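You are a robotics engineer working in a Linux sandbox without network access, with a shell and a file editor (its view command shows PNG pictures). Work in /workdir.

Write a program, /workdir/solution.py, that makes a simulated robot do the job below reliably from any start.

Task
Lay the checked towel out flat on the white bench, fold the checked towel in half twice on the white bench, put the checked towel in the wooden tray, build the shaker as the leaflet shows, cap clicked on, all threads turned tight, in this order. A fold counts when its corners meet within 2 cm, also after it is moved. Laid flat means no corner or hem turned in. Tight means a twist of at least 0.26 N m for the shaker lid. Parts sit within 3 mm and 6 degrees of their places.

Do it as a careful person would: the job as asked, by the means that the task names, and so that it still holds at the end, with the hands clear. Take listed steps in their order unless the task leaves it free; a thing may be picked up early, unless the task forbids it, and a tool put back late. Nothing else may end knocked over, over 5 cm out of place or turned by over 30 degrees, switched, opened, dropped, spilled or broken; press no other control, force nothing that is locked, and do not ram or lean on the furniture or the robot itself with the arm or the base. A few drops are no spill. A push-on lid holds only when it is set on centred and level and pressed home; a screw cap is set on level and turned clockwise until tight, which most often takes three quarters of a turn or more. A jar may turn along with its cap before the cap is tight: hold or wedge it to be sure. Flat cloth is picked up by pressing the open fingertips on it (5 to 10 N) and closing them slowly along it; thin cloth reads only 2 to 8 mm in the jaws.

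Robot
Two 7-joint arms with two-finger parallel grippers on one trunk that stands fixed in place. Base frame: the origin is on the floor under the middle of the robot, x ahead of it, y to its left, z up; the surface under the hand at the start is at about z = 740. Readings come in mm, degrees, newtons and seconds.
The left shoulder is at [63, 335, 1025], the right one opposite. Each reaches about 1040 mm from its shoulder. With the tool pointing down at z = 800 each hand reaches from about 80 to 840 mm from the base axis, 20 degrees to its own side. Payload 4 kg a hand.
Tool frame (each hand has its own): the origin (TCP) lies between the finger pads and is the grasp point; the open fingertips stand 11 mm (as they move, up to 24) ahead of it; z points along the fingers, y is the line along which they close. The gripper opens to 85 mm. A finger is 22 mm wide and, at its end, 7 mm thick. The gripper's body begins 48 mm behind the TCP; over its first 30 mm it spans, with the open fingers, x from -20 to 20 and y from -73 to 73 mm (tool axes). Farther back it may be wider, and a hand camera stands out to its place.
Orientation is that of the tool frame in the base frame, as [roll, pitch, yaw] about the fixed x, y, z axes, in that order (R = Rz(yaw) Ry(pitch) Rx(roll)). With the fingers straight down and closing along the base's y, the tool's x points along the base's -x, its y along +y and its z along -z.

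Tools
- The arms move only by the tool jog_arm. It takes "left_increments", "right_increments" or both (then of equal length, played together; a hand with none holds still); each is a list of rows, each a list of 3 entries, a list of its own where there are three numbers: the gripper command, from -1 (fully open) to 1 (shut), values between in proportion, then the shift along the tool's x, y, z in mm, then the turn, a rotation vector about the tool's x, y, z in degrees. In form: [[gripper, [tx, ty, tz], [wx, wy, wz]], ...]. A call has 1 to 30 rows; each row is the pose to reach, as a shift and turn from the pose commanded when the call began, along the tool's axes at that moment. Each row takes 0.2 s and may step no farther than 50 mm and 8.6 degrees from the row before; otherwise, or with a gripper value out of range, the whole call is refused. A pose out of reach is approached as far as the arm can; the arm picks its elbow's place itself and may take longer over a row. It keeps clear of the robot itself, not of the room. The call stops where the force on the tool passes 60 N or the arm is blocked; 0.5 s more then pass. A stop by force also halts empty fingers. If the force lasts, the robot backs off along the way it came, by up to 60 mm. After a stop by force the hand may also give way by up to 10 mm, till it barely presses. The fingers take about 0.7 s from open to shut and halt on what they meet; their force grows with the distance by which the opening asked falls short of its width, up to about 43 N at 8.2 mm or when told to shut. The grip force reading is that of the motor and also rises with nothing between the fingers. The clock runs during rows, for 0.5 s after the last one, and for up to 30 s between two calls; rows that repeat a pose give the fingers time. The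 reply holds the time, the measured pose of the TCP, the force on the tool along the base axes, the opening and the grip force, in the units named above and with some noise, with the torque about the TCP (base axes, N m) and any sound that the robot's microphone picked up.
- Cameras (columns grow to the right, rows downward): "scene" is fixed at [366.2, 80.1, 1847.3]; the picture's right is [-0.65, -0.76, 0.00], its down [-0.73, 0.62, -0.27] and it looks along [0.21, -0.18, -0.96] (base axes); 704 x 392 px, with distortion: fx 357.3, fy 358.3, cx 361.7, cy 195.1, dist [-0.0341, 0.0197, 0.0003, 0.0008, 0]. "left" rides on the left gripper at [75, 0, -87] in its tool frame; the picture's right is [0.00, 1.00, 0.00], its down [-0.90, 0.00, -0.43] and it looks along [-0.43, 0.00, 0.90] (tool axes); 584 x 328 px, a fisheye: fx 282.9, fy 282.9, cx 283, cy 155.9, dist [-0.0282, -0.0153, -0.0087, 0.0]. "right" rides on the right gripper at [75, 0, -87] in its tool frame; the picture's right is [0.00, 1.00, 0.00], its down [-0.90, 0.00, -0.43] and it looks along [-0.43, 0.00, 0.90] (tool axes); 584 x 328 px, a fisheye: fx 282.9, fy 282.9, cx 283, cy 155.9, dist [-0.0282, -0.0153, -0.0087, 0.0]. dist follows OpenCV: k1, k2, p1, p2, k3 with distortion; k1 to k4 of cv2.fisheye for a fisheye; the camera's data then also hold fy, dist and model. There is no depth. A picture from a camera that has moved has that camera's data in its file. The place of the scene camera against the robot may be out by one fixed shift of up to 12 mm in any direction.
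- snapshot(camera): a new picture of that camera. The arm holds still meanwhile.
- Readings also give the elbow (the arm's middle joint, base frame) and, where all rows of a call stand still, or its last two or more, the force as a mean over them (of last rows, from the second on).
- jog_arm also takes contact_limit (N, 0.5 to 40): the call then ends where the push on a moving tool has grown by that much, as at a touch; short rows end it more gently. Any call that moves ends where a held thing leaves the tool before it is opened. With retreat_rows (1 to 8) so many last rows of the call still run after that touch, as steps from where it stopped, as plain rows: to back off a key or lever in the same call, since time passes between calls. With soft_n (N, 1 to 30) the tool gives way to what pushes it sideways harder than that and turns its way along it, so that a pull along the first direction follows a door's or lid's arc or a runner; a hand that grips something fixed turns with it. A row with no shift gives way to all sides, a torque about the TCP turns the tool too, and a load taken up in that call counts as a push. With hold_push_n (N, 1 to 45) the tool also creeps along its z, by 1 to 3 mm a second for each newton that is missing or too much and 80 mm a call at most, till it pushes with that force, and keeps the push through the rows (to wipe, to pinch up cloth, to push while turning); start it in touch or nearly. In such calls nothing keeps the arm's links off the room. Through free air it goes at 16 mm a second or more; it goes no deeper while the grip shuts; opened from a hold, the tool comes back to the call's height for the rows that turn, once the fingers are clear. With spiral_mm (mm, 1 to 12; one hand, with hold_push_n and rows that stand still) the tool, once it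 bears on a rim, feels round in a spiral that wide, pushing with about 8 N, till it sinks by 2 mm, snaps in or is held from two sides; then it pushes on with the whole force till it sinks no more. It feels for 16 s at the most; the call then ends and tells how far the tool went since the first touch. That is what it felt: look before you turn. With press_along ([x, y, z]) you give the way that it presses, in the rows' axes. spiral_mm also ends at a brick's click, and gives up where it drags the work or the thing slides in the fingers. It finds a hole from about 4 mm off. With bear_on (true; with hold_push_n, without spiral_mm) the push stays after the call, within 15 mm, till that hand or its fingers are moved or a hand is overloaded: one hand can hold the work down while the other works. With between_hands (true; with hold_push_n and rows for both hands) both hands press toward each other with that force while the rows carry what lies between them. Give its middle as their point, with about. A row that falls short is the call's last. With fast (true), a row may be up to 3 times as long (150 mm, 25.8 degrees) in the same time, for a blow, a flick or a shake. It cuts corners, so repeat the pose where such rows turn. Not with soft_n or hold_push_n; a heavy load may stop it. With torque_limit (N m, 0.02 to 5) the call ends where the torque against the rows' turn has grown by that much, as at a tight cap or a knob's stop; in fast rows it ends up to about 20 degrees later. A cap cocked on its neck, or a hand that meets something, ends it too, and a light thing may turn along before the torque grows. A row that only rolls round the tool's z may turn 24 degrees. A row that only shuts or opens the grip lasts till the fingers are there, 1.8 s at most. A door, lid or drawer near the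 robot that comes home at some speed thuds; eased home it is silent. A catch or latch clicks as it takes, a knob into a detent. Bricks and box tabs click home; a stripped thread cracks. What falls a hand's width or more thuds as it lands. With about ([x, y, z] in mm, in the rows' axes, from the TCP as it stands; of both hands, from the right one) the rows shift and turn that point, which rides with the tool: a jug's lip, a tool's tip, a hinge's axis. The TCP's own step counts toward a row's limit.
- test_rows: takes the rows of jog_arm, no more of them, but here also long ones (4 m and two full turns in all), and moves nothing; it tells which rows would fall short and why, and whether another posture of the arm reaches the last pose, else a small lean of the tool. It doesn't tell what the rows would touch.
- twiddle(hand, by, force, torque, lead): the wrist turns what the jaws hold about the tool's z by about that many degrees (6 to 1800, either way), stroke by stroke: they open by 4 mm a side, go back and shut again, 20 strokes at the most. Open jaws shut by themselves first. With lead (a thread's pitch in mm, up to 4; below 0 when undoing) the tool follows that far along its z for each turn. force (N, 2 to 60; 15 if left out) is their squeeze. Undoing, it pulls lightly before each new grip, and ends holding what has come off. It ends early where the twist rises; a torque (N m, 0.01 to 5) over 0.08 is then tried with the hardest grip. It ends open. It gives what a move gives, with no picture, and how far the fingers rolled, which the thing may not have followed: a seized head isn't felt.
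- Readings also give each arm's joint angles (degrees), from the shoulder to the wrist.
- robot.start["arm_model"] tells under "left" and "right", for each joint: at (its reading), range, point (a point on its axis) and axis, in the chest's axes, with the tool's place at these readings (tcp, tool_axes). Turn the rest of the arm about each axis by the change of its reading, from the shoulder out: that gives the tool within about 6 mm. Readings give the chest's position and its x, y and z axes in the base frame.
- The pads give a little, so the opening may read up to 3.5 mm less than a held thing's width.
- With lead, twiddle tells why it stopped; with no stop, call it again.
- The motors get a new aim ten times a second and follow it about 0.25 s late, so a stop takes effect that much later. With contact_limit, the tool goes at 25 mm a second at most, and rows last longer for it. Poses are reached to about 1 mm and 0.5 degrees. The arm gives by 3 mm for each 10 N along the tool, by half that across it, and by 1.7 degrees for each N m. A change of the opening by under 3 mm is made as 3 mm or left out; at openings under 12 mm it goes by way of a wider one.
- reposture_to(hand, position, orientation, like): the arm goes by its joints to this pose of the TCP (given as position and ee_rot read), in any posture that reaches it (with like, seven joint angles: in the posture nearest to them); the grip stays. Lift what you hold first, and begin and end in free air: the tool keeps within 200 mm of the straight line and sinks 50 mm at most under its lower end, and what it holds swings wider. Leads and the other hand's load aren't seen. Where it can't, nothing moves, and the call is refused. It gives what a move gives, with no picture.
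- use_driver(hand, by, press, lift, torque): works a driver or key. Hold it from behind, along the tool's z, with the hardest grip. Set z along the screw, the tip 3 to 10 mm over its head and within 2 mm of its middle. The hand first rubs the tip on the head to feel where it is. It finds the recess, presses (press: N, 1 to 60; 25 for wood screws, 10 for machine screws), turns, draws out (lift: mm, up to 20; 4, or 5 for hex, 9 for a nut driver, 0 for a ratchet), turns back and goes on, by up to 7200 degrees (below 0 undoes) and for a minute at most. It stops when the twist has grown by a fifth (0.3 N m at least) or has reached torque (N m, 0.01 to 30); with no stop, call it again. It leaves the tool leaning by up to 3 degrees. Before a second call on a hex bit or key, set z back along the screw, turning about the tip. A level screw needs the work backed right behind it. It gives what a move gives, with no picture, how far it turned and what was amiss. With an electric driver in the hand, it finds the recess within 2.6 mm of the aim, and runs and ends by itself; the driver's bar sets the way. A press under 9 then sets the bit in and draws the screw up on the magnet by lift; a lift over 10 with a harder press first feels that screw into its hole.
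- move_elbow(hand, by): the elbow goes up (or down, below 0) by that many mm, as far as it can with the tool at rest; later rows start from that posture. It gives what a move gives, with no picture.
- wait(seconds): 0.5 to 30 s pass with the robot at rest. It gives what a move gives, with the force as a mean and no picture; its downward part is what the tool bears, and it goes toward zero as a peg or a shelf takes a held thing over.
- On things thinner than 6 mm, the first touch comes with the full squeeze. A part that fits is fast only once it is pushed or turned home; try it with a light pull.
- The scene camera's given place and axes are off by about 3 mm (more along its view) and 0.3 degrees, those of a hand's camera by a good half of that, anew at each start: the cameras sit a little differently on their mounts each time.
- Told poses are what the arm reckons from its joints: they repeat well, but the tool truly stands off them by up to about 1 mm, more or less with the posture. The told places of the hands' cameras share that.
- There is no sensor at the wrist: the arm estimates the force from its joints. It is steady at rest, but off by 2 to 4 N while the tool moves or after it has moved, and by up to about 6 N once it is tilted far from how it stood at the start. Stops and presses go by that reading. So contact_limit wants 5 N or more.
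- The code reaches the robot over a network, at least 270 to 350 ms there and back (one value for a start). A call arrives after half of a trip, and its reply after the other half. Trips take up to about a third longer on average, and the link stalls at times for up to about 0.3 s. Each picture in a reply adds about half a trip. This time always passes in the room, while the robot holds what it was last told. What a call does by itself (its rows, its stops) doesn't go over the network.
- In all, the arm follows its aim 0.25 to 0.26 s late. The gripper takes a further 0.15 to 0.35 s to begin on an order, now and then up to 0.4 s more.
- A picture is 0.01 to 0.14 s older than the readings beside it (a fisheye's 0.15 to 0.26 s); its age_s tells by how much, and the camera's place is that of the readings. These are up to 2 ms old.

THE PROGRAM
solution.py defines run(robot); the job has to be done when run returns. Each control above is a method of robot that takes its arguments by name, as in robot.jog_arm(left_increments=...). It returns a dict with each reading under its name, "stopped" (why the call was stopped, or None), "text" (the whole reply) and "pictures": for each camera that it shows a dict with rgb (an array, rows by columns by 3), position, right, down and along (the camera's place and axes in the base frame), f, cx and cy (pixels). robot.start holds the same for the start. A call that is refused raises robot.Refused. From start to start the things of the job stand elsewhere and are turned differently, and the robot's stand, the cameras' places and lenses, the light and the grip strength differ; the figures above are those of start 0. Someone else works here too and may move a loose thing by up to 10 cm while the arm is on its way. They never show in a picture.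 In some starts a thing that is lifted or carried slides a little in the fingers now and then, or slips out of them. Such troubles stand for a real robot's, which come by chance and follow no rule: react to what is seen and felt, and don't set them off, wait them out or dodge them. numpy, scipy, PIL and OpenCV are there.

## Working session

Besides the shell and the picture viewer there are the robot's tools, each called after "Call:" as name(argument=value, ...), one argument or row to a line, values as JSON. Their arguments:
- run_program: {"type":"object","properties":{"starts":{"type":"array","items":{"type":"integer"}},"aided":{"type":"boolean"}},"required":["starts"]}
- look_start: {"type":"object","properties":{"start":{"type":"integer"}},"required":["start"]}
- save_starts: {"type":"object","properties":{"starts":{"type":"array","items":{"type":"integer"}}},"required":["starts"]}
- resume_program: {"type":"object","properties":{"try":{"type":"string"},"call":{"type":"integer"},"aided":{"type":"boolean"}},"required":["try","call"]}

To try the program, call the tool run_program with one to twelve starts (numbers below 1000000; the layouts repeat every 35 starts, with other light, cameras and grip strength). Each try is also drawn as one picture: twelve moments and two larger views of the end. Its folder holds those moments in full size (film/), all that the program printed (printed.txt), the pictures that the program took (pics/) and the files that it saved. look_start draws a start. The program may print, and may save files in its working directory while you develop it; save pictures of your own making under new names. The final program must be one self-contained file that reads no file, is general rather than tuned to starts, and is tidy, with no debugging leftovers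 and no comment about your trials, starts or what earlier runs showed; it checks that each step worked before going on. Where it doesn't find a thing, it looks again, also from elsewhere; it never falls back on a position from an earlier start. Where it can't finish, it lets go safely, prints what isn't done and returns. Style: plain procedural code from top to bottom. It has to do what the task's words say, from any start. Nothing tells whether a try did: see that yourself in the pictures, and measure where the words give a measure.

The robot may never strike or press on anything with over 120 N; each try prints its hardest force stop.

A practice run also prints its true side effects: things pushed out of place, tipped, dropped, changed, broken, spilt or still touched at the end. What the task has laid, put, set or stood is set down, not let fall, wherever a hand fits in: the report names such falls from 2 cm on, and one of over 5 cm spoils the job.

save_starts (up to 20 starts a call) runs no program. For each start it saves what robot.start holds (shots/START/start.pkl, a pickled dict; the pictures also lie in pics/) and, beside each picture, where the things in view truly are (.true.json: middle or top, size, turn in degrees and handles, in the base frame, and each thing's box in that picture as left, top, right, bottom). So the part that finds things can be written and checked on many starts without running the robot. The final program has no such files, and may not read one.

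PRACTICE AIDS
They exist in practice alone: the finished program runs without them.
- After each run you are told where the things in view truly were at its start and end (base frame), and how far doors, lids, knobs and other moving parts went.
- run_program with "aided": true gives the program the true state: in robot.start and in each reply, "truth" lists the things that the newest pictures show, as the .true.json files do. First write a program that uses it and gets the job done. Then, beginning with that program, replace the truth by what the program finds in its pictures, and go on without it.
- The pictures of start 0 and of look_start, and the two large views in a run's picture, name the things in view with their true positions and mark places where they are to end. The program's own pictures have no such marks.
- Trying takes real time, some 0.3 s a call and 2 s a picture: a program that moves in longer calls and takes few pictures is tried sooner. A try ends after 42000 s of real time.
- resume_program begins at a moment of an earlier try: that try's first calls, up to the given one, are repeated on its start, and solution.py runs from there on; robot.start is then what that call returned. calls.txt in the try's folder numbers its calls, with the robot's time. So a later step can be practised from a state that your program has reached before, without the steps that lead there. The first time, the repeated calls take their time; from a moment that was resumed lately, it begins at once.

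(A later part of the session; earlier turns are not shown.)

```bash
cd /workdir; sed -n 1,280p src/d_shaker.py
```

```text
# ---------------------------------------------------------------- the shaker's parts

# Width in the jaws, opening to come down with, radius; over the part's foot: where the fingertips meet something, where they hold.
PARTS = {"strainer": (9.3, 24, 27, 22, 24), "ball": (39, 60, 21, 0, 5), "ring": (60, 80, 32, 0, 1.5),
         "lid": (60.5, 80, 32, 0, 5), "cap": (26.7, 48, 15, 0, 6)}
# Height of a part's foot over the bench when it has been set on, how much more means that it stands on a rim, spirals to try then.
SEATS = {"strainer": (129, 8, (5, 8)), "ring": (124.5, 14, ()), "lid": (143, 3, (5,)), "cap": (157.5, 7, (5, 8))}
RIM = 151  # height of the bottle's mouth
# Where the right hand looks over the parts: ahead of the bench's edge, to the left of the towel's middle, pitch.
LOOKOUTS = ((160, -223, 0), (290, -263, -20), (130, -70, 0), (320, -90, -10), (90, -330, 0))

loose = {}  # the parts still to be put in, and where they were last seen
misses = {}  # how often a part would not go on


def open_bench(name):
    """A test for the points where this part may lie."""
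    taken = [(loose["strainer"], 35)] if name == "ball" and loose.get("strainer") is not None else []
    if scene.get("held"):
        taken += [(scene["work"] + [0, y], radius) for y, radius in ((0, 45), (70, 80), (150, 90))]
    taken += [(p, 22) for p in scene["outline"][::60]]
    rim = tray_rim(-50, 600)

    def test(points):
        x, y = points[..., 0], points[..., 1]
        far = np.maximum(scene["foot"](y) + 10, scene["edge"] + 410) if name in PARTS else scene["edge"] + 450
        good = (x > scene["edge"] - 5) & (x < far) & (y < rim - 10)
        for (a, b), radius in taken:
            good &= (x - a) ** 2 + (y - b) ** 2 > radius ** 2
        return good
    return test


def note_parts(pics):
    centre = np.array([scene["edge"] + 215, scene["middle"][1] - 170])
    for name in loose:
        test = open_bench(name)
        place, score = max((spot(pic, name, centre, 330, allowed=test) for pic in pics), key=lambda found: found[1])
        loose[name] = place if score >= 1 else None
        log("    >> seen", name, place.round(), round(float(score), 1))  #dev
    if not scene.get("held"):
        scene["bottle"] = bottle_pose(pics, centre, 330, open_bench("bottle"))
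        log("    >> seen bottle", scene["bottle"])  #dev


def fly(p, yaw=0, tilt=UPRIGHT):
    """Takes the empty right hand to a place, over the top of everything."""
    r = lean("right", p, yaw, tilt)
    if np.linalg.norm((p - pos("right"))[:2]) > 130 or np.linalg.norm(turn_vector(r @ rot("right").T)) > 25:
        if pos("right")[2] < TOP + 215:
            move("right", np.r_[pos("right")[:2], TOP + 230])
        above = np.r_[p[:2], max(p[2], TOP + 230)]
        swing("right", above, lean("right", above, yaw, tilt))
    move("right", p, r, 85)


def survey(wanted=None):
    """Looks over the parts from two places, and from more as long as the wanted one is not seen."""
    pics = []
    for x, y, pitch in LOOKOUTS:
        fly(np.array([scene["edge"] + x, scene["middle"][1] + y, TOP + 270]), 0, (0, pitch, 0))
        mark("survey")  #dev
        pics.append(snap("right"))
        if len(pics) >= 2:
            note_parts(pics)
            if wanted is None or dict(loose, bottle=scene["bottle"])[wanted] is not None:
                return pics
    raise Trouble(f"the {wanted} was not found")


def locate(name):
    """Looks at a part from right above it, and gives that picture."""
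    for _ in range(6):
        if loose[name] is None:
            survey(name)
        guess = loose[name]
        if scene.get("held") and np.linalg.norm(guess - scene["work"]) < 110:
            step_aside(guess)
        fly(np.r_[guess, TOP + 190])
        mark("close " + name)  #dev
        pic = snap("right")
        place, score = spot(pic, name, guess, 110, allowed=open_bench(name))
        log("    >> close", name, (place - scene["bias"]).round(1), round(float(score), 1))  #dev
        loose[name] = place - scene["bias"] if score >= 1 else None
        if score >= 1 and np.linalg.norm(place - guess) < 25:
            return pic
    raise Trouble(f"the {name} was not found")


def obstacles(*but):
    """What stands about on the bench, as (place, radius, top)."""
    things = [(place, PARTS[name][2] + 22 * (name == "ring"), TOP + 48) for name, place in loose.items() if place is not None and name not in but]
    if scene["bottle"] and "bottle" not in but:
        middle, tilt, _ = scene["bottle"]
        things.append((middle[:2], 34 if tilt < 20 else 80, TOP + 174))
    return things


def lowest(place, r, drop, things):
    """The lowest height at which the right hand, with a load that reaches down by drop, clears everything here."""
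    outline = ((place, 48, -drop), (place, 78, 30), (place + 75 * r[:2, 0], 38, 55))
    return max([TOP + 21 + drop] + [top + 10 - under for centre, radius, top in things for p, reach, under in outline
                                    if np.linalg.norm(p - centre) < radius + reach])


def free_yaw(centre, opening, things, tried):
    """The least turn of the hand, away from those tried, at which its fingers, and beside the bottle its body, have room."""
    def room(yaw):
        ahead, across = heading(yaw)[:2], heading(yaw + 90)[:2]
        fingers = [(centre + side * across * (opening / 2 + s), 12) for side in (1, -1) for s in (0, 12)]
        body = [(centre + side * across * 55, 22) for side in (1, -1)] + [(centre + 75 * ahead, 35)]
        return min([6] + [np.linalg.norm(p - place) - radius - reach for place, radius, top in things
                          for p, reach in fingers + body * (top > TOP + 60)])
    return max(range(-90, 91, 10), key=lambda yaw: room(yaw) - abs(yaw) / 30 - sum(9 * heading(yaw - t)[0] ** 16 for t in tried))


def grasp(name):
    """Feels for the surface beside a part and takes the part. Gives the TCP's place as seen from the middle of its foot."""
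    width, opening, _, met, held = PARTS[name]
    tried = []
    for _ in range(6):
        pic, centre, things = locate(name), loose[name], obstacles(name, "ring" if name == "ball" else None)
        loop = [(centre + 44 * heading(loop_heading(pic, centre, TOP + 12))[:2], 24, TOP)] if name == "ring" else []
        scene["tilt"], az = cap_pose(pic, centre + scene["bias"]) if name == "cap" else (0, 0)
        yaw = az if scene["tilt"] == 90 else free_yaw(centre, opening, things + loop, tried)
        r = lean("right", np.r_[centre, TOP + 70], yaw)
        place, reach = centre - 10 * r[:2, 2], tip_reach(opening)
        if abs(yaw) > 25:
            swing("right", np.r_[place, TOP + 200], r)
        move("right", np.r_[place, max(TOP + 58 + reach, lowest(place, r, reach, things))], r, opening)
        touched = sink("right", TOP - 7 + met + reach)
        level = pos("right")[2] - reach - met
        log("    >> touch", name, yaw, touched, round(level, 1))  #dev
        if touched and level < TOP + (19 if name == "ball" else 12):
            play({"right": [(np.r_[place, level + held + tip_reach(width)], r, opening)] * 2})
            jaws("right", 0)
            log("    >> got", name, gap("right"))  #dev
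            if holds(name):
                return pos("right") - np.r_[centre, level - 20 * by_wall(name)]
            jaws("right", opening)
        tried.append(yaw)
        move("right", np.r_[place, TOP + 190])
    raise Trouble(f"the {name} could not be picked up")


def by_wall(name):
    """Whether one finger has gone inside the ring, as it does where the ring lies askew. The ring then hangs lower."""
    return name == "ring" and 3 < gap("right") < 8


def holds(name):
    width, slack = (60, 6) if name == "bottle" else (PARTS[name][0], 9 if name == "ball" else 4.5)
    return abs(gap("right") - width) < slack or by_wall(name)


def bring(name, grip, place):
    """Carries a part low over the bench to above this place. Tells whether it is still in the fingers."""
    start, r, things = pos("right")[:2], rot("right"), obstacles(name)
    stops = np.linspace(start, place + grip[:2], 2 + int(np.linalg.norm(place + grip[:2] - start) / 22))
    heights = [lowest(p, r, grip[2], things) for p in stops]
    way = [np.r_[p, max(heights[max(k - 1, 0):k + 3])] for k, p in enumerate(stops)] + [np.r_[stops[-1], heights[-1]]] * 2
    way[0][2] = max(way[0][2], pos("right")[2])
    play({"right": [(p, r, 0) for p in way]})
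    if holds(name):
        return True
    log("    >> SLIPPED", name)  #dev
    if name in loose:
        loose[name] = pos("right")[:2] if pos("right")[2] - grip[2] < TOP + 70 else None
    rise()
    return False


def rise(z=TOP + 230):
    move("right", np.r_[pos("right")[:2], max(z, pos("right")[2])], step=30)


def set_down(name, grip, place):
    if bring(name, grip, place):
        sink("right", TOP + 10)
        jaws("right", PARTS[name][1])
        loose[name] = place
        rise(TOP + 190)


def free_place(pics, near):
    """An even, empty place among the parts."""
    points = grid((scene["edge"] + 200, scene["middle"][1] - 265), 190, TOP + 4, 2.0)
    steps = [np.hypot(*np.gradient(cv2.GaussianBlur(np.log(sample(pic, points).mean(-1) + 0.1), (7, 7), 0))) for pic in pics]
    seen = np.isfinite(steps)
    even = seen.any(0) & (np.where(seen, steps, 0).sum(0) < 0.05 * seen.sum(0))
    room = np.minimum(2 * cv2.distanceTransform(np.uint8(even), cv2.DIST_L2, 3), 30)
    for place, radius, _ in obstacles():
        room += np.minimum(np.linalg.norm(points[..., :2] - place, axis=-1) - radius - 50, 0)
    inside = (abs(points[..., 0] - scene["edge"] - 250) < 125) & (abs(points[..., 1] - points[..., 1].mean()) < 55)
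    score = np.where(inside, room - np.linalg.norm(points[..., :2] - near, axis=-1) / 60, -999)
    return points[np.unravel_index(score.argmax(), score.shape)][:2]


def make_room(pics):
    """Moves the parts that lie where the towel is to be spread. Tells whether the hand went over to them."""
    def in_the_way():
        return [name for name, place in loose.items() if place is not None and place[1] > scene["middle"][1] - WIDE / 2 - 28]
    note_parts(pics)
    if not in_the_way():
        return False
    move("left", pos("left") + [0, 100, 0])
    pics = survey()
    for _ in range(4):
        for name in in_the_way():
            place = free_place(pics, loose[name])
            log("    >> clear", name, place)  #dev
            set_down(name, grasp(name), place)
    rise()
    return True


# ---------------------------------------------------------------- the bottle

def locate_bottle():
    for _ in range(6):
        if scene["bottle"] is None:
            survey("bottle")
        guess = scene["bottle"][0][:2]
        fly(np.r_[guess, TOP + 250])
        mark("close bottle")  #dev
        scene["bottle"] = bottle_pose([snap("right")], guess, 180, open_bench("bottle"))
        log("    >> close bottle", scene["bottle"])  #dev
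        if scene["bottle"] and np.linalg.norm(scene["bottle"][0][:2] - guess) < 30:
            return scene["bottle"]
    raise Trouble("the bottle was not found")


def raise_bottle(middle, tilt, az):
    """Stands a toppled bottle up. Where the hand can't get at it for that, it lays it nearer, with its mouth ahead."""
    p, yaw = middle + 12 * bottle_axis(tilt, az), float(np.clip(az, -160, 170))
    for pitch in np.arange(tilt - (58 if abs(az) < 60 else 90), -41, -1):
        r = turn(UP * yaw) @ turn([0, pitch, 0]) @ down(0)
        if wrist_span("right", p, r) < 716:
            break
    slant, (x, y) = tilt - pitch, scene["work"]
    swing("right", p - 70 * r[:, 2] + 70 * UP, r)
    move("right", p - 70 * r[:, 2], r, 85)
    move("right", p - 2 * r[:, 2], step=15, contact_limit=12)
    jaws("right", 0)
    if slant < 76:
        place, height, r = np.array([max(x + 60, 560), y]), 87, turn(UP * -10) @ turn([0, -slant, 0]) @ down(0)
    else:
        place, height, r = np.array([min(x, 520), y - 20]), 31, turn([0, 90 - slant, 0]) @ down(0)
    log("    >> raise", slant, pitch, yaw, gap("right"))  #dev
    if holds("bottle"):
        move("right", p + [-25, 0, 90], step=20)
    if holds("bottle"):
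        swing("right", np.r_[place, TOP + 160], r)
    if holds("bottle"):
        move("right", np.r_[place, TOP + height + 16], step=20)
        sink("right", TOP + height - 12)
    scene["bottle"] = (pos("right"), 0, 0)
    jaws("right", 85)
    move("right", pos("right") - 60 * rot("right")[:, 2] + 10 * UP, step=20)
    rise(TOP + 260)


def shift_bottle(centre):
    """Carries the standing bottle to the work place. Tells whether it got there."""
    r = lean("right", np.r_[centre, TOP + 185], 0)
    move("right", np.r_[centre, TOP + 185], r)
    if not move("right", np.r_[centre, TOP + 118], step=15, contact_limit=10):
        jaws("right", 0)
    there = holds("bottle") and bring("bottle", np.array([0, 0, 118]), scene["work"]) and sink("right", TOP + 100)
    scene["bottle"] = (pos("right"), 0, 0)
    jaws("right", 85)
    rise(TOP + 250)
    return there


def hold_bottle():
    """The left hand takes the bottle from the side. Tells whether it has it."""
    r = turn(heading(-175) * 60) @ down(95)
```

```bash
cd /workdir; sed -n 280,560p src/d_shaker.py; cat src/z_dev.py | head -160
```

```text
    r = turn(heading(-175) * 60) @ down(95)
    p = np.r_[scene["work"] - 6 * heading(-85)[:2], TOP + 63]
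    swing("left", np.r_[scene["work"] + [0, 190], TOP + 190], r)
    move("left", p - 80 * r[:, 2], r, 85)
    move("left", p, step=15)
    jaws("left", 0)
    scene["held"] = abs(gap("left") - 59) < 6
    if not scene["held"]:
        release_bottle()
    return scene["held"]


def step_aside(place):
    """The left hand carries the bottle away from a part that has come to lie beside it."""
    x, y = scene["work"]
    choices = np.clip([place[0] - 135, place[0] + 135], max(scene["edge"] + 70, 380), min(scene["edge"] + 340, 670))
    shift = max(choices, key=lambda to: min(abs(to - place[0]), 120) + 30 * ((to - place[0]) * (x - place[0]) > 0)) - x
    log("    >> step aside", shift)  #dev
    rise()
    play({"left": [here("left", 0, (shift * s, 0, z)) for s, z in ((0, 6), (0.25, 8), (0.5, 8), (0.75, 8), (1, 8), (1, 4), (1, 0), (1, 0))]})
    scene["work"] = np.array([x + shift, y])
    scene["bottle"] = (np.r_[scene["work"], TOP + 75], 0, 0)


def release_bottle():
    jaws("left", 85)
    move("left", pos("left") - 110 * rot("left")[:, 2])
    move("left", pos("left") + [0, 90, 70])


def stand_bottle():
    scene.update(outline=np.empty((0, 2)), bottle=None)
    scene["work"] = np.array([min(scene["edge"] + 250, 580), min(scene["middle"][1] - 3, tray_rim(100, 400) - 170)])
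    clear = np.r_[scene["work"] + [0, 380], TOP + 260]
    move("left", clear, lean("left", clear, -90), 85)
    placed = False
    for attempt in range(10):
        middle, tilt, az = locate_bottle()
        if tilt > 20:
            raise_bottle(middle, tilt, az)
            placed = False
        elif not placed or (abs(middle[:2] - scene["work"] - [2, 1]) > [8, 4 + attempt / 2]).any():
            placed = shift_bottle(middle[:2])
        elif hold_bottle():
            scene["bottle"] = (np.r_[scene["work"], TOP + 75], 0, 0)
            return
    raise Trouble("the bottle could not be stood up and held")


# ---------------------------------------------------------------- building the shaker

def side_place():
    """A clear place beside the bottle."""
    x, y = scene["work"] + [110, -95]
    return np.array([min(x, scene["foot"](y) - 65), y])


def tip_over(grip):
    """Sets the toppled cap down with the end that was under the camera turned up. A few such quarter turns stand it upright."""
    place, r = side_place(), turn(25 * UP) @ turn([0, -68, 0]) @ down(0)
    if bring("cap", grip, place):
        p = np.r_[place, TOP + 70] - 16 * r[:, 2]
        rise(p[2])
        swing("right", p, r)
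        sink("right", TOP + 12)
        tw("tipped", "right")  #dev
        jaws("right", 48)
        move("right", pos("right") - 40 * r[:, 2] + 20 * UP, step=15)
        loose["cap"] = place
        rise()


def hook_on(grip, aside):
    """Dips one side of the ring or lid down beside the neck, draws that side against the neck and levels it there."""
    r = rot("right")

    def pose(offset, z, tilt):
        slant = turn([0, tilt, 0]) @ turn(UP * -bearing(r[:, 0]))
        return np.r_[scene["work"] + [offset, aside], TOP + RIM + z] + slant @ grip, slant @ r, 0
    dip = [(4, z, 12) for z in (20, 20, 12, 6, 3, 1.5, 1.5)] + [(offset, 1.5, 12) for offset in (2, 0, -1.5, -2.5, -2.5)]
    play({"right": [pose(*step) for step in dip + [(-2.5, 0, 8), (-2.5, -1.5, 4), (-2.5, -3, 0), (-1, -4, 0), (0, -4, 0)]]})


def seat(name, grip):
    """Lowers the held part on to the bottle, feeling round for its place if it bears on a rim. Tells whether it went in."""
    height, slack, spirals = SEATS[name]
    if name in ("ring", "lid"):
        hook_on(grip, (0, 1.5, -1.5, 3, -3)[misses[name] % 5])
        log("    >> hooked", now["reply"]["right_force"])  #dev
    for spiral in (*spirals, 0):
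        sink("right", TOP + height + grip[2] - 6)
        log("    >> seat", name, round(pos("right")[2] - grip[2], 1), ((pos("right") - grip)[:2] - scene["work"]).round(1))  #dev
        tw("seat " + name, "right")  #dev
        proud = pos("right")[2] - grip[2] - TOP - height
        if proud < slack:
            return proud > -5 and holds(name) and not by_wall(name)
        if spiral and holds(name):
            bear({"right": [here("right", 0)] * 3}, 10, spiral_mm=spiral, press_along=downward("right"))
    return False


def fit(name, finish):
    """Fetches a part, brings it over the bottle and finishes it there. What may be askew is first set level on the bench."""
    misses[name] = 0
    for _ in range(9):
        grip = grasp(name)
        if scene["tilt"]:
            tip_over(grip)
        elif by_wall(name) or name in ("lid", "cap") and np.linalg.norm(loose[name] - side_place()) > 20:
            set_down(name, grip, side_place())
        elif bring(name, grip, scene["work"]):
            if finish(name, grip):
                del loose[name]
                rise()
                return
            misses[name] += 1
            rise(TOP + 190 + grip[2])
            set_down(name, grip, side_place())
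    raise Trouble(f"the {name} could not be put on")


def drop_in(name, grip):
    if sink("right", TOP + 147 + grip[2], 8):
        return False
    jaws("right", 52)
    return True


def set_on(name, grip):
    if not seat(name, grip):
        return False
    jaws("right", PARTS[name][1] - 8)
    return True


def twist(by, **options):
    """Turns the lid stroke by stroke. Gives how far the fingers rolled, and whether the twist rose."""
    stopped = call("twiddle", hand="right", by=by, force=20, lead=math.copysign(3.5, by), **options)
    now["right"] = gap("right")
    return abs(float(re.search(r"fingers rolled: (\S+)", now["reply"]["text"])[1])), "torque" in stopped


def screw_on(name, grip):
    if not seat(name, grip):
        return False
    seated, total = pos("right"), 0
    for _ in range(2):
        rolled_by, tight = twist(1080, torque=0.42)
        total += rolled_by
        if tight:
            break
        move("right", seated)
    tw("screwed", "right")  #dev
    if tight and total > 250:
        jaws("right", 76)
        return True
    twist(-total - 180 if tight else -180)
    jaws("right", 0)
    return False


def clicked():
    return bool(re.search("snap|click", now["heard"]))


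def press_cap(place):
    """Presses on the cap with the shut fingertips, by steps up to 54 N, and gives way to what pushes them aside."""
    for _ in range(2):
        move("right", np.r_[place, TOP + 220], step=15)
    jaws("right", 0)
    sink("right", TOP + 192)
    step = -6 * UP
    for _ in range(8):
        play({"right": [here("right", 0, step * s) for s in (0.35, 0.7, 1, 1, 1)]})
        step = (0.12, 0.12, 0.28) * (now["reply"]["right_force"] - 54 * UP)
        if clicked():
            break
    tw("pressed again", "right")  #dev
    move("right", pos("right") + 40 * UP, step=5)


def click_on(name, grip):
    now["heard"] = ""
    if not seat(name, grip):
        return False
    place = (pos("right") - grip)[:2]
    bear({"right": [here("right", 0)] * 10}, 45, press_along=downward("right"))
    tw("pressed", "right")  #dev
    jaws("right", 40)
    for _ in range(3):
        if not clicked():
            press_cap(place)
    if not clicked():
        raise Trouble("the cap was not heard to click")
    return True


def true_up_camera():
    """The strainer in the bottle's mouth is at a known place: where the camera sees it tells the camera's own error."""
    fly(np.r_[scene["work"], TOP + 300])
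    mark("bias")  #dev
    place, score = spot(snap("right"), "strainer", scene["work"], 15, TOP + SEATS["strainer"][0])
    log("    >> bias", (place - scene["work"]).round(1), round(float(score), 1))  #dev
    if score >= 1 and np.linalg.norm(place - scene["work"]) < 6:
        scene["bias"] = place - scene["work"]


def build_shaker():
    stand_bottle()
    fit("ball", drop_in)
    fit("strainer", set_on)
    true_up_camera()
    fit("ring", set_on)
    fit("lid", screw_on)
    fit("cap", click_on)
    release_bottle()
    tw("end", "right")  #dev


# ---------------------------------------------------------------- the job

def spread_towel():
    pics = find_scene()
    if make_room(pics) | nudge_tray() | nudge_leaflet():
        pics = look_down(scene["middle"])
        scene["foot"] = leaflet_foot(pics, scene["middle"][1], scene["edge"] + 385, scene["edge"] + 560)
        log("    >> foot", [round(scene["foot"](scene["middle"][1] + y)) for y in (-156, 156)])  #dev
    lay_flat(pics)


def let_go_safely():
    """Lowers what the hands hold till it is borne, opens them and draws them back."""
    holding = [hand for hand in HANDS if now[hand] == 0 and gap(hand) > 0.4 and not (hand == "left" and scene.get("held"))]
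    hanging = [hand for hand in holding if gap(hand) < 7 and pos(hand)[2] > TOP + 170]
    try:
        if hanging:
            ahead = max(0, scene["edge"] + 250 - min(pos(hand)[0] for hand in hanging))
            glide({hand: here(hand, 0, (ahead, 0, 0)) for hand in hanging})
        for hand in holding:
            move(hand, pos(hand) - UP * max(0, tip(hand)[2] - TOP - 15), step=5, contact_limit=8)
    except (Trouble, now["robot"].Refused):
        print("What the hands hold could not be lowered all the way.")
    for hand in reversed(HANDS):
        try:
            jaws(hand, min(85, gap(hand) + 25))
            move(hand, pos(hand) - 70 * rot(hand)[:, 2] + 30 * UP, step=20)
        except (Trouble, now["robot"].Refused):
            print(f"The {hand} hand could not be drawn back.")


def run(robot):
    for memory in (now, aim, scene, loose):
        memory.clear()
    now.update(robot=robot, reply=robot.start, heard="", left=85, right=85)
    scene.update(bias=np.zeros(2))
    loose.update(dict.fromkeys(PARTS))
    steps = [("laying the towel flat", spread_towel), ("the first fold", fold_across), ("the second fold", fold_along),
             ("putting the towel in the tray", put_in_tray), ("building the shaker", build_shaker)]
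    return dev_run(steps)  #dev
    for k, (_, step) in enumerate(steps):
        try:
            step()
        except (Trouble, robot.Refused) as trouble:
            let_go_safely()
            print(f"Stopped: {trouble}. Not done: {', '.join(name for name, _ in steps[k:])}.")
            return
    print("The towel lies folded in the tray and the shaker is built.")


import time, traceback
LOG = open("log.txt", "w")
DEV = dict(n=0, pics=0, tag="", t0=time.time())
SHORT = {"wire mixing ball": "ball", "strainer": "strainer", "carry ring": "ring", "shaker lid": "lid", "spout cap": "cap", "shaker bottle": "bottle"}


class Cap(BaseException):
    pass


def log(*a):
    print(*a, file=LOG, flush=True)


def log_reply(control, arguments, reply):
    DEV["n"] += 1
    if reply["t"] > CAP:
        raise Cap()
    who = [f.name for f in traceback.extract_stack()[:-2] if f.name not in ("play", "move", "call")][-2:]
    for h in HANDS:
        if arguments.get("hand") == h or h + "_increments" in arguments:
            log(DEV["n"], "t", reply["t"], h[0], reply[h + "_position"], [round(v) for v in reply[h + "_ee_rot"]], "F", reply[h + "_force"], "gap", reply[h + "_finger_gap"], reply[h + "_finger_force"], "q", [round(v) for v in reply[h + "_joint angles"]], "el", [round(v) for v in reply[h + "_elbow"]], "/".join(who), reply["stopped"] or "")
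    for text in reply["text"].split("\n"):
        if text and not text.startswith(("t:", "left_", "right_", "chest", "left joints allow", "right joints allow", "hardest", "stops so far", "stopped")):
            log("    !!", text)


def mark(tag):
    DEV["tag"] = tag


def log_snap(hand, reply):
    DEV["n"] += 1
    log(DEV["n"], "snap", hand, gap(hand), DEV["tag"])
    for t in reply.get("truth", []):
        if t["name"] == "checked towel":
            log("   TW", DEV["tag"], DEV["n"], [[int(a) for a in c] for c in t["own_corners"]], t["lies_open"], t["top_z"])
        elif t["name"] in SHORT:
            log("   AT", SHORT[t["name"]], t["centre"], t["tilt"], t["yaw"], t["foot_top_z"])
        elif t["name"] == "shaker leaflet":
            log("   LF", t["centre"], t["yaw"], t["tilt"])
        elif t["name"] == "linen tray":
            log("   TR", t["top"], t["yaw"] + 90)


def tw(tag, hand):
    mark(tag)
    snap(hand)
    mark("")


def which(robot):
    st = robot.start
    v = np.array(st["left_position"][:2] + st["right_position"][:2] + list(st["pictures"]["scene"]["position"]) + list(st["pictures"]["right"]["position"]) + list(st["pictures"]["left"]["position"]))
    s = min(TAB, key=lambda s: np.linalg.norm(np.array(TAB[s]) - v))
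    return s if np.linalg.norm(np.array(TAB[s]) - v) < 2 else None


def dump_towel():
    p = np.array([scene["edge"] + 200, scene["middle"][1] - 280, 1000])
    rise(); swing("right", p, lean("right", p, 0))
    p = np.r_[scene["middle"] + [0, 100], 1000]
    move("left", np.r_[max(pos("left")[0], 380), pos("left")[1], 960]); swing("left", p, lean("left", p, -90)); jaws("left", 85)
    outline = towel_outline([snap("left")], scene["middle"], 330)
    if outline is not None and outline.mean(0)[1] < tray_rim(0, 500):
        c = outline[np.linalg.norm(outline - outline.mean(0), axis=1).argmin()]
        pinch({"left": (c, -90)}, 60)
        sweep({"left": np.r_[c, 1130]}, 9)
        sweep({"left": np.r_[scene["tray"][0] + [0, 60], 1130]}, 9)
        sweep({"left": np.r_[scene["tray"][0] + [0, 40], 830]}, 8)
        let_go(["left"], 50, 160)


def trials(name, offsets):
    grip = None
    for off in offsets:
        if grip is None:
            grip = grasp(name)
            if not bring(name, grip, scene["work"]):
                grip = None
                continue
        work = scene["work"]
        scene["work"] = work + off
        ok = seat(name, grip)
        scene["work"] = work
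        log("    >> TRIAL", name, off, ok)
        if ok:
            z = TOP + SEATS[name][0] + grip[2] + 0.3
            play({"right": [(np.r_[work + grip[:2], z], rot("right"), 72)] * 4 + [(np.r_[work + grip[:2], z], rot("right"), 0)] * 5})
            if off is offsets[-1]:
                jaws("right", 72); rise(); del loose[name]
                return
            move("right", pos("right") + 45 * UP, step=10)
        else:
            rise(TOP + 190 + grip[2])
            set_down(name, grip, side_place())
            grip = None


def trial_run(v):
    stand_bottle()
    fit("strainer", set_on)
    true_up_camera()
    for name in ("ring", "lid"):
        if v.get(name):
            trials(name, v[name])


def cap_trial():
    stand_bottle()
    for k in range(CAPS):
        grip = grasp("cap")
        log("    >> TILT", scene["tilt"])
        tip_over(grip)
    locate("cap")


def dev_run(steps):
    s = which(now["robot"])
    v = VARIANTS.get(s, {})
    globals().update(v)
    log("    >> variant", s, v)
    try:
        try:
            if v.get("SKIP"):
                make_room(find_scene())
                raise Trouble("skipped")
            for name, step in steps[:4]:
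                log("    >> STEP", name, now["reply"]["t"])
                step()
        except Trouble as e:
            log("    !! TROUBLE", e, [f.name for f in traceback.extract_tb(e.__traceback__)])
            print("TROUBLE", e)
            if not v.get("SKIP"):
                tw("trouble", "left"); snap("right")
                let_go_safely()
            if not TOWEL_ONLY:
                dump_towel()
        if not TOWEL_ONLY:
            log("    >> STEP shaker", now["reply"]["t"])
            cap_trial() if v.get("CAPS") else trial_run(v) if v.get("ring") or v.get("lid") else build_shaker()
        log("    >> STEP end", now["reply"]["t"])
    except Cap:
        log("    !! CAP")
    except Exception as e:
        log("    !! EXC", traceback.format_exc())
        print("EXC", traceback.format_exc().split("\n")[-2][:100])
        let_go_safely()
```

```bash
cd /workdir; grep -E ">>|!!|TW" runs/044_start1102/log.txt | head -70; cat /tmp/n11.py; cat /tmp/n12.py; cat /tmp/g1.py
```

```text
    >> variant None {}
    >> STEP laying the towel flat 0.0
   TW  2 [[247, -57, 744], [486, -229, 743], [623, -398, 741], [388, -203, 742]] 0.57 762.0
   TW start 5 [[247, -57, 744], [486, -229, 743], [623, -398, 741], [388, -203, 742]] 0.57 762.0
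   TW start 6 [[247, -57, 744], [486, -229, 743], [623, -398, 741], [388, -203, 742]] 0.57 762.0
   TW start 8 [[247, -57, 744], [486, -229, 743], [623, -398, 741], [388, -203, 742]] 0.57 762.0
   TW start 9 [[247, -57, 744], [486, -229, 743], [623, -398, 741], [388, -203, 742]] 0.57 762.0
    >> scene [ 440. -196.] 230.8 [668, 676] (array([469.9127424 , 127.66216817]), np.float64(12.0))
    >> seen strainer [ 228. -141.] 1.3
    >> seen ball [ 228. -239.] 1.6
    >> seen ring [ 425. -472.] 0.6
    >> seen lid [ 231. -188.] 0.2
    >> seen cap [ 681. -168.] 0.0
    >> seen bottle (array([ 492.12321624, -507.37887263,  817.        ]), 0, 0)
   TW survey 13 [[247, -57, 744], [486, -229, 743], [623, -398, 741], [388, -203, 742]] 0.57 762.0
   TW survey 16 [[247, -57, 744], [486, -229, 743], [623, -398, 741], [388, -203, 742]] 0.57 762.0
    >> seen strainer [ 593. -497.] 1.8
    >> seen ball [ 310. -418.] 2.2
    >> seen ring [ 387. -505.] 2.6
    >> seen lid [ 302. -505.] 1.8
    >> seen cap [ 624. -420.] 1.7
    >> seen bottle (array([ 491.55300685, -501.695386  ,  817.        ]), 0, 0)
    >> nudge 5
    >> leaflet {'left': np.float64(4.671507542052041), 'right': np.float64(9.646832640197658)}
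   TW survey 20 [[247, -57, 744], [486, -229, 743], [623, -398, 741], [388, -203, 742]] 0.57 762.0
   TW survey 21 [[247, -57, 744], [486, -229, 743], [623, -398, 741], [388, -203, 742]] 0.57 762.0
    >> foot [670, 678]
    >> tilts {'left': 0, 'right': 0}
   TW l1 31 [[539, -35, 741], [550, -346, 741], [359, -402, 752], [323, -176, 742]] 0.55 778.0
   TW l1 32 [[539, -35, 741], [550, -346, 741], [359, -402, 752], [323, -176, 742]] 0.55 778.0
    >> rows [8 8 8 8 4 2 0 0 0 0 0] [34 34 32 30 38 40 36 34]
    >> tilts {'left': 0, 'right': 0}
   TW flat 43 [[693, -42, 741], [653, -344, 741], [228, -344, 741], [237, -31, 741]] 0.98 759.0
   TW flat 44 [[693, -42, 741], [653, -344, 741], [228, -344, 741], [237, -31, 741]] 0.98 759.0
    >> rows [8 8 8 8 8 8 8 8 8 8 8] [16  8 12 14 32 38 36 30]
    >> tilts {'left': 0, 'right': 0}
   TW l1 55 [[512, -16, 741], [513, -325, 741], [425, -342, 741], [426, -30, 741]] 0.59 761.0
   TW l1 56 [[512, -16, 741], [513, -325, 741], [425, -342, 741], [426, -30, 741]] 0.59 761.0
    >> rows [8 8 8 8 8 8 8 0 0 0 0] [12 10 12 16 10 14 14 12]
    >> tilts {'left': 0, 'right': 0}
   TW flat 67 [[656, -34, 743], [637, -341, 749], [238, -386, 741], [213, -73, 728]] 0.95 772.0
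   TW flat 68 [[656, -34, 743], [637, -341, 749], [238, -386, 741], [213, -73, 728]] 0.95 772.0
    >> rows [7 8 8 8 8 8 8 8 8 8 7] [ 8  8 10 10 16 16 14 18]
    >> tilts {'left': 0, 'right': 0}
   TW l1 78 [[530, -20, 743], [510, -331, 741], [414, -344, 741], [424, -30, 741]] 0.6 762.0
   TW l1 79 [[530, -20, 743], [510, -331, 741], [414, -344, 741], [424, -30, 741]] 0.6 762.0
    >> rows [8 8 8 8 8 8 7 0 0 0 0] [12 12 10 10 12 16 16 20]
    >> tilts {'left': 0, 'right': 0}
   TW flat 90 [[608, -47, 741], [617, -350, 741], [225, -357, 741], [222, -43, 741]] 0.94 759.0
   TW flat 91 [[608, -47, 741], [617, -350, 741], [225, -357, 741], [222, -43, 741]] 0.94 759.0
    >> rows [8 8 8 8 8 8 8 8 8 8 0] [38 26 36 36 44 44 40 34]
    >> tilts {'left': 0, 'right': 0}
   TW l1 101 [[550, -25, 741], [546, -333, 741], [366, -344, 741], [384, -30, 741]] 0.68 760.0
   TW l1 102 [[550, -25, 741], [546, -333, 741], [366, -344, 741], [384, -30, 741]] 0.68 760.0
    >> rows [8 8 8 8 8 8 8 8 1 0 0] [10 10 10 14 18 14 10 12]
    >> tilts {'left': 0, 'right': 0}
   TW flat 113 [[611, -44, 741], [641, -347, 753], [233, -365, 741], [223, -50, 741]] 0.95 759.0
   TW flat 114 [[611, -44, 741], [641, -347, 753], [233, -365, 741], [223, -50, 741]] 0.95 759.0
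    >> rows [8 8 8 8 8 8 8 8 8 8 0] [40 36 38 36 44 44 40 38]
    !! TROUBLE the towel would not lie flat ['dev_run', 'spread_towel', 'lay_flat']
   TW trouble 115 [[611, -44, 741], [641, -347, 753], [233, -365, 741], [223, -50, 741]] 0.95 759.0
   TW  116 [[611, -44, 741], [641, -347, 753], [233, -365, 741], [223, -50, 741]] 0.95 759.0
   TW  126 [[611, -44, 741], [641, -347, 753], [233, -365, 741], [223, -50, 741]] 0.95 759.0
    >> tilts {'left': 0}
    >> STEP shaker 375.1
   TW survey 137 [[490, 242, 768], [492, 112, 747], [462, 153, 747], [442, 224, 748]] 0.2 849.0
   TW survey 140 [[490, 242, 768], [492, 112, 747], [462, 153, 747], [442, 224, 748]] 0.2 849.0
    >> seen strainer [ 593. -497.] 1.7
    >> seen ball [ 310. -419.] 2.4
    >> seen ring [ 386. -505.] 2.5
import sys;sys.path.insert(0,'/workdir')
from ov2 import *
r=f'/workdir/runs/{sys.argv[1]}_start{sys.argv[2]}'
L=open(r+'/log.txt').read();edge=float(re.search(r'>> scene \[.*?\] (\S+)',L)[1]);y=float(re.search(r'>> scene \[\s*\S+\s+(\S+?)\s*\]',L)[1])
ims=[ortho(p,(edge+210,y),half=290,step=1.6,label=f"{p[0]['tag']} {p[0]['n']}") for p in pairs(r,sys.argv[3].split(','))]
sheet(ims,int(sys.argv[4]))
import sys,re,glob,ast,numpy as np
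for d in sorted(glob.glob('/workdir/runs/0[34]*')):
    n=int(d.split('/')[-1][:3])
    if n<int(sys.argv[1]): continue
    try: L=open(d+'/log.txt').read().split('STEP the first fold')[0].split('\n')
    except: continue
    out=[];T=None;foot=None
    for l in L:
        k=re.search(r'>> scene \[.*?\] (\S+) \[(\d+), (\d+)\]',l)
        if k: edge=float(k[1]);foot=(int(k[2]),int(k[3]))
        k=re.search(r'>> foot \[(\d+), (\d+)\]',l)
        if k: foot=(int(k[1]),int(k[2]))
        k=re.match(r'\s+TW (.*?) (\d+) (\[\[.*\]\]) (\S+) (\S+)',l)
        if k: T=np.array(ast.literal_eval(k[3]),float);tag=k[1];op=k[4];top=k[5]
        k=re.search(r'>> rows \[(.*?)\] (.*)',l)
        if k and T is not None:
            if tag=='flat': out.append(f"FLAT AD {np.linalg.norm(T[0]-T[3]):.0f} BC {np.linalg.norm(T[1]-T[2]):.0f} AB {np.linalg.norm(T[0]-T[1]):.0f} CD {np.linalg.norm(T[2]-T[3]):.0f} z {T[0,2]-740:.0f},{T[1,2]-740:.0f} {op} top {float(top)-740:.0f} gapR {foot[0]-T[1,0]:.0f} gapL {foot[1]-T[0,0]:.0f} "+' '.join(k[2].strip('[]').split()))
            else: out.append('l1 '+' '.join(k[2].strip('[]').split()[:3]))
    if out: print(d.split('/')[-1].replace('_start',' ').ljust(8),f'e{edge:.0f}',' | '.join(out)[:200])
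import sys;sys.path.insert(0,'/workdir')
from ov2 import *
n=int(sys.argv[1]);ims=[]
for spec in sys.argv[2].split(','):
    s,tag,k=spec.split(':')
    r=[r for r in runs(n) if st(r)==int(s)][0]
    d=[d for d in shots(r) if d['tag']==tag][int(k)]
    im=cv2.imread(d['f']);cv2.putText(im,spec,(2,14),0,.5,(255,0,255),1);ims.append(im)
sheet(ims,int(sys.argv[3]))
```

```bash
cd /workdir; python3 /tmp/n12.py 39
```

```text
039 1018 e379 l1 32 34 32 | FLAT AD 454 BC 455 AB 302 CD 314 z 11,1 1.0 top 11 gapR -15 gapL -6 18 32 32 32 36 38 28 28
039 1024 e281 l1 32 34 34 | FLAT AD 442 BC 456 AB 313 CD 316 z 3,1 1.0 top 9 gapR -2 gapL -3 32 32 32 32 34 8 30 28
039 1025 e281 l1 34 34 32 | FLAT AD 452 BC 450 AB 308 CD 314 z 10,1 1.0 top 10 gapR 28 gapL -11 30 30 32 32 36 38 30 20
039 1026 e283 l1 34 32 34 | FLAT AD 450 BC 451 AB 299 CD 315 z 9,17 1.0 top 17 gapR 2 gapL -7 32 32 34 34 34 36 28 28
039 1028 e281 l1 34 36 36 | FLAT AD 452 BC 453 AB 311 CD 313 z 5,2 1.0 top 11 gapR -7 gapL 28 28 36 36 34 32 32 30 30
039 1031 e330 l1 32 34 30 | FLAT AD 454 BC 453 AB 310 CD 316 z 7,7 1.0 top 11 gapR -15 gapL -9 30 28 30 28 40 40 32 32
039 1033 e379 l1 34 34 32 | FLAT AD 449 BC 447 AB 310 CD 314 z 8,5 0.99 top 14 gapR 11 gapL -11 30 32 32 30 36 10 30 32
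039 1035 e232 l1 32 34 34 | FLAT AD 453 BC 454 AB 310 CD 314 z 10,2 1.0 top 10 gapR -6 gapL 2 30 32 34 32 34 36 30 32
039 1044 e381 l1 34 34 36 | FLAT AD 454 BC 449 AB 312 CD 315 z 1,8 1.0 top 19 gapR -8 gapL 20 18 32 34 34 34 36 32 32
039 1045 e230 l1 34 36 32 | FLAT AD 452 BC 454 AB 307 CD 315 z 7,3 1.0 top 12 gapR -10 gapL -13 30 32 34 30 34 38 18 24
039 17   e229 l1 32 34 36 | FLAT AD 452 BC 455 AB 309 CD 315 z 1,1 1.0 top 11 gapR -10 gapL 11 28 34 36 32 34 34 26 26
040 1015 e330 l1 34 34 34 | FLAT AD 434 BC 454 AB 311 CD 313 z 1,1 1.0 top 19 gapR -7 gapL 45 28 34 34 32 32 8 16 18
040 1016 e380 l1 32 34 34 | FLAT AD 447 BC 448 AB 313 CD 315 z 7,1 0.98 top 11 gapR 19 gapL -3 24 28 32 32 36 8 30 28
040 1022 e330 l1 34 36 36 | FLAT AD 457 BC 453 AB 313 CD 315 z 1,1 1.0 top 11 gapR -11 gapL 1 30 36 36 36 32 34 32 32
040 1029 e279 l1 34 34 34 | FLAT AD 455 BC 457 AB 310 CD 315 z 5,1 1.0 top 10 gapR 6 gapL 1 30 34 36 34 34 34 30 22
040 1030 e382 l1 22 28 18 | FLAT AD 375 BC 411 AB 283 CD 315 z 1,20 0.9 top 25 gapR -19 gapL 25 8 8 8 8 8 8 8 8 | l1 34 32 32 | FLAT AD 457 BC 450 AB 309 CD 315 z 1,3 1.0 top 13 gapR -1 gapL -6 26 30 32 32 36 38 32
040 1036 e332 l1 32 34 32 | FLAT AD 455 BC 453 AB 310 CD 315 z 1,1 1.0 top 10 gapR -6 gapL 36 26 30 32 30 36 8 30 28
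040 1037 e330 l1 34 34 22 | FLAT AD 458 BC 447 AB 289 CD 316 z 1,1 1.0 top 14 gapR 5 gapL 10 16 36 34 32 36 8 32 30
040 1038 e332 l1 34 34 36 | FLAT AD 455 BC 450 AB 297 CD 315 z 1,19 1.0 top 19 gapR 5 gapL 8 28 32 34 32 34 36 28 28
040 1040 e380 l1 34 34 34 | FLAT AD 458 BC 448 AB 303 CD 316 z 1,9 1.0 top 19 gapR -16 gapL 15 16 28 34 34 34 36 32 30
040 1042 e382 l1 32 34 32 | FLAT AD 452 BC 453 AB 310 CD 315 z 8,3 1.0 top 13 gapR -13 gapL -1 28 32 34 32 34 8 26 28
040 1043 e328 l1 34 34 34 | FLAT AD 457 BC 447 AB 307 CD 315 z 1,1 1.0 top 13 gapR -15 gapL 11 28 32 34 34 32 36 30 24
040 1047 e382 l1 34 34 32 | FLAT AD 453 BC 451 AB 309 CD 314 z 10,4 1.0 top 13 gapR -5 gapL -9 28 30 32 30 36 38 30 24
041 0    e331 l1 32 34 32 | FLAT AD 456 BC 457 AB 313 CD 315 z 1,1 1.0 top 9 gapR -15 gapL 26 30 32 32 32 36 8 32 32
041 1    e383 l1 32 34 34 | FLAT AD 450 BC 448 AB 309 CD 314 z 1,2 0.99 top 13 gapR 29 gapL -4 28 26 34 32 34 8 30 28
041 14   e279 l1 34 34 36 | FLAT AD 455 BC 455 AB 303 CD 315 z 6,16 1.0 top 16 gapR 3 gapL -1 30 34 36 32 34 8 30 32
041 17   e229 l1 34 34 36 | FLAT AD 454 BC 450 AB 307 CD 315 z 1,2 1.0 top 12 gapR -3 gapL 12 24 32 36 32 32 34 28 28
041 2    e382 l1 32 34 34 | FLAT AD 455 BC 451 AB 308 CD 315 z 1,3 1.0 top 12 gapR -5 gapL -4 28 32 32 28 34 8 28 28
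041 20   e230 l1 34 34 34 | FLAT AD 455 BC 454 AB 312 CD 315 z 7,1 1.0 top 10 gapR -7 gapL -5 30 34 36 34 34 8 30 22
041 21   e328 l1 34 36 38 | FLAT AD 455 BC 454 AB 308 CD 315 z 1,2 1.0 top 11 gapR -8 gapL 37 24 8 36 34 32 34 30 30
041 23   e330 l1 34 34 34 | FLAT AD 455 BC 437 AB 307 CD 315 z 1,1 1.0 top 19 gapR 14 gapL -11 18 30 32 34 36 38 30 26
041 27   e381 l1 34 34 36 | FLAT AD 453 BC 453 AB 308 CD 315 z 5,3 1.0 top 11 gapR -4 gapL 0 30 34 36 34 32 34 26 24
041 28   e331 l1 34 34 34 | FLAT AD 454 BC 434 AB 304 CD 313 z 9,3 1.0 top 18 gapR -7 gapL 6 20 30 32 30 34 36 28 22
041 32   e381 l1 34 34 36 | FLAT AD 456 BC 446 AB 297 CD 315 z 1,1 1.0 top 12 gapR 2 gapL -6 28 34 36 34 34 36 32 28
041 9    e281 l1 34 34 34 | FLAT AD 445 BC 447 AB 295 CD 314 z 12,1 1.0 top 17 gapR 8 gapL -12 26 32 34 32 32 32 14 16
043 1052 e383 l1 34 34 32 | FLAT AD 455 BC 452 AB 308 CD 316 z 7,3 1.0 top 13 gapR -8 gapL -8 28 30 32 30 38 10 28 32
043 1054 e330 l1 32 34 36 | FLAT AD 456 BC 452 AB 309 CD 313 z 1,1 1.0 top 10 gapR -5 gapL 26 24 34 36 36 30 32 28 28
043 1055 e381 l1 34 8 8 | FLAT AD 456 BC 438 AB 296 CD 312 z 1,1 1.0 top 17 gapR -6 gapL 15 16 34 36 36 32 34 30 28
043 1056 e330 l1 34 28 8 | FLAT AD 456 BC 449 AB 312 CD 315 z 1,1 1.0 top 13 gapR -10 gapL 34 20 34 36 36 34 36 28 30
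043 1058 e381 l1 34 36 34 | FLAT AD 443 BC 449 AB 309 CD 315 z 6,1 1.0 top 11 gapR 20 gapL -4 28 34 34 34 34 36 32 24
043 1062 e331 l1 32 36 36 | FLAT AD 453 BC 436 AB 310 CD 315 z 8,1 1.0 top 19 gapR 29 gapL -13 18 32 36 34 34 36 30 32
043 1074 e282 l1 34 34 34 | FLAT AD 453 BC 454 AB 309 CD 313 z 10,3 1.0 top 10 gapR 6 gapL -14 32 34 34 34 32 36 30 24
043 1076 e384 l1 34 34 32 | FLAT AD 455 BC 450 AB 310 CD 315 z 1,1 1.0 top 13 gapR -12 gapL -11 20 32 34 30 34 38 24 28
043 1077 e383 l1 32 34 34 | FLAT AD 456 BC 453 AB 307 CD 314 z 1,1 1.0 top 10 gapR -7 gapL 2 26 32 34 34 32 36 30 30
043 1081 e331 l1 34 34 34 | FLAT AD 455 BC 455 AB 311 CD 314 z 1,1 1.0 top 10 gapR -7 gapL 0 26 34 36 34 34 36 28 30
043 1083 e382 l1 34 34 36 | FLAT AD 457 BC 450 AB 309 CD 314 z 1,3 1.0 top 14 gapR -3 gapL -8 24 34 36 34 32 36 30 32
043 1084 e379 l1 32 34 34 | FLAT AD 452 BC 448 AB 307 CD 313 z 5,2 1.0 top 10 gapR 3 gapL -15 26 34 34 32 34 34 26 22
044 1087 e380 l1 34 36 36 | FLAT AD 450 BC 445 AB 305 CD 314 z 9,1 1.0 top 15 gapR -3 gapL -16 26 28 36 34 34 8 18 18
044 1088 e382 l1 32 32 32 | FLAT AD 442 BC 455 AB 302 CD 314 z 6,1 0.99 top 19 gapR -9 gapL 8 22 18 14 20 34 36 22 26
044 1094 e281 l1 34 32 34 | FLAT AD 452 BC 433 AB 312 CD 316 z 7,1 1.0 top 19 gapR 18 gapL -5 14 22 32 32 36 38 30 20
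044 1098 e282 l1 34 34 34 | FLAT AD 452 BC 454 AB 310 CD 315 z 6,3 1.0 top 12 gapR -6 gapL 28 28 32 34 32 36 8 26 30
044 1101 e331 l1 34 36 36 | FLAT AD 451 BC 456 AB 307 CD 315 z 1,1 1.0 top 9 gapR -8 gapL -1 26 8 38 36 30 32 24 26
044 1102 e231 l1 34 34 32 | FLAT AD 456 BC 425 AB 305 CD 313 z 1,1 0.98 top 19 gapR 17 gapL -15 16 8 12 14 32 38 36 30 | l1 12 10 12 | FLAT AD 445 BC 402 AB 308 CD 314 z 3,9 0.95 top 32 gapR 33 gapL 22 8 8 10 10 16
044 1103 e381 l1 34 34 34 | FLAT AD 442 BC 449 AB 312 CD 314 z 7,1 0.99 top 10 gapR 11 gapL -4 28 32 32 36 36 8 32 32
044 1104 e333 l1 32 34 32 | FLAT AD 454 BC 453 AB 309 CD 315 z 1,1 1.0 top 10 gapR -7 gapL 28 26 30 32 30 36 36 28 26
044 1107 e333 l1 32 34 34 | FLAT AD 458 BC 449 AB 294 CD 316 z 1,17 1.0 top 20 gapR -8 gapL 1 26 18 18 16 8 36 30 32 | l1 32 34 34 | FLAT AD 457 BC 453 AB 302 CD 316 z 1,17 1.0 top 17 gapR -2 gapL 2 32 32 32 30 36 
044 1114 e379 l1 32 34 34 | FLAT AD 454 BC 455 AB 311 CD 315 z 4,1 1.0 top 9 gapR -7 gapL 20 28 32 34 32 34 8 32 30
044 1115 e231 l1 34 34 34 | FLAT AD 454 BC 454 AB 310 CD 314 z 1,1 1.0 top 11 gapR -8 gapL -5 28 34 36 34 34 34 30 26
044 1119 e380 l1 32 34 36 | FLAT AD 454 BC 456 AB 310 CD 312 z 7,2 1.0 top 9 gapR -8 gapL -16 30 32 34 32 34 36 32 22
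```

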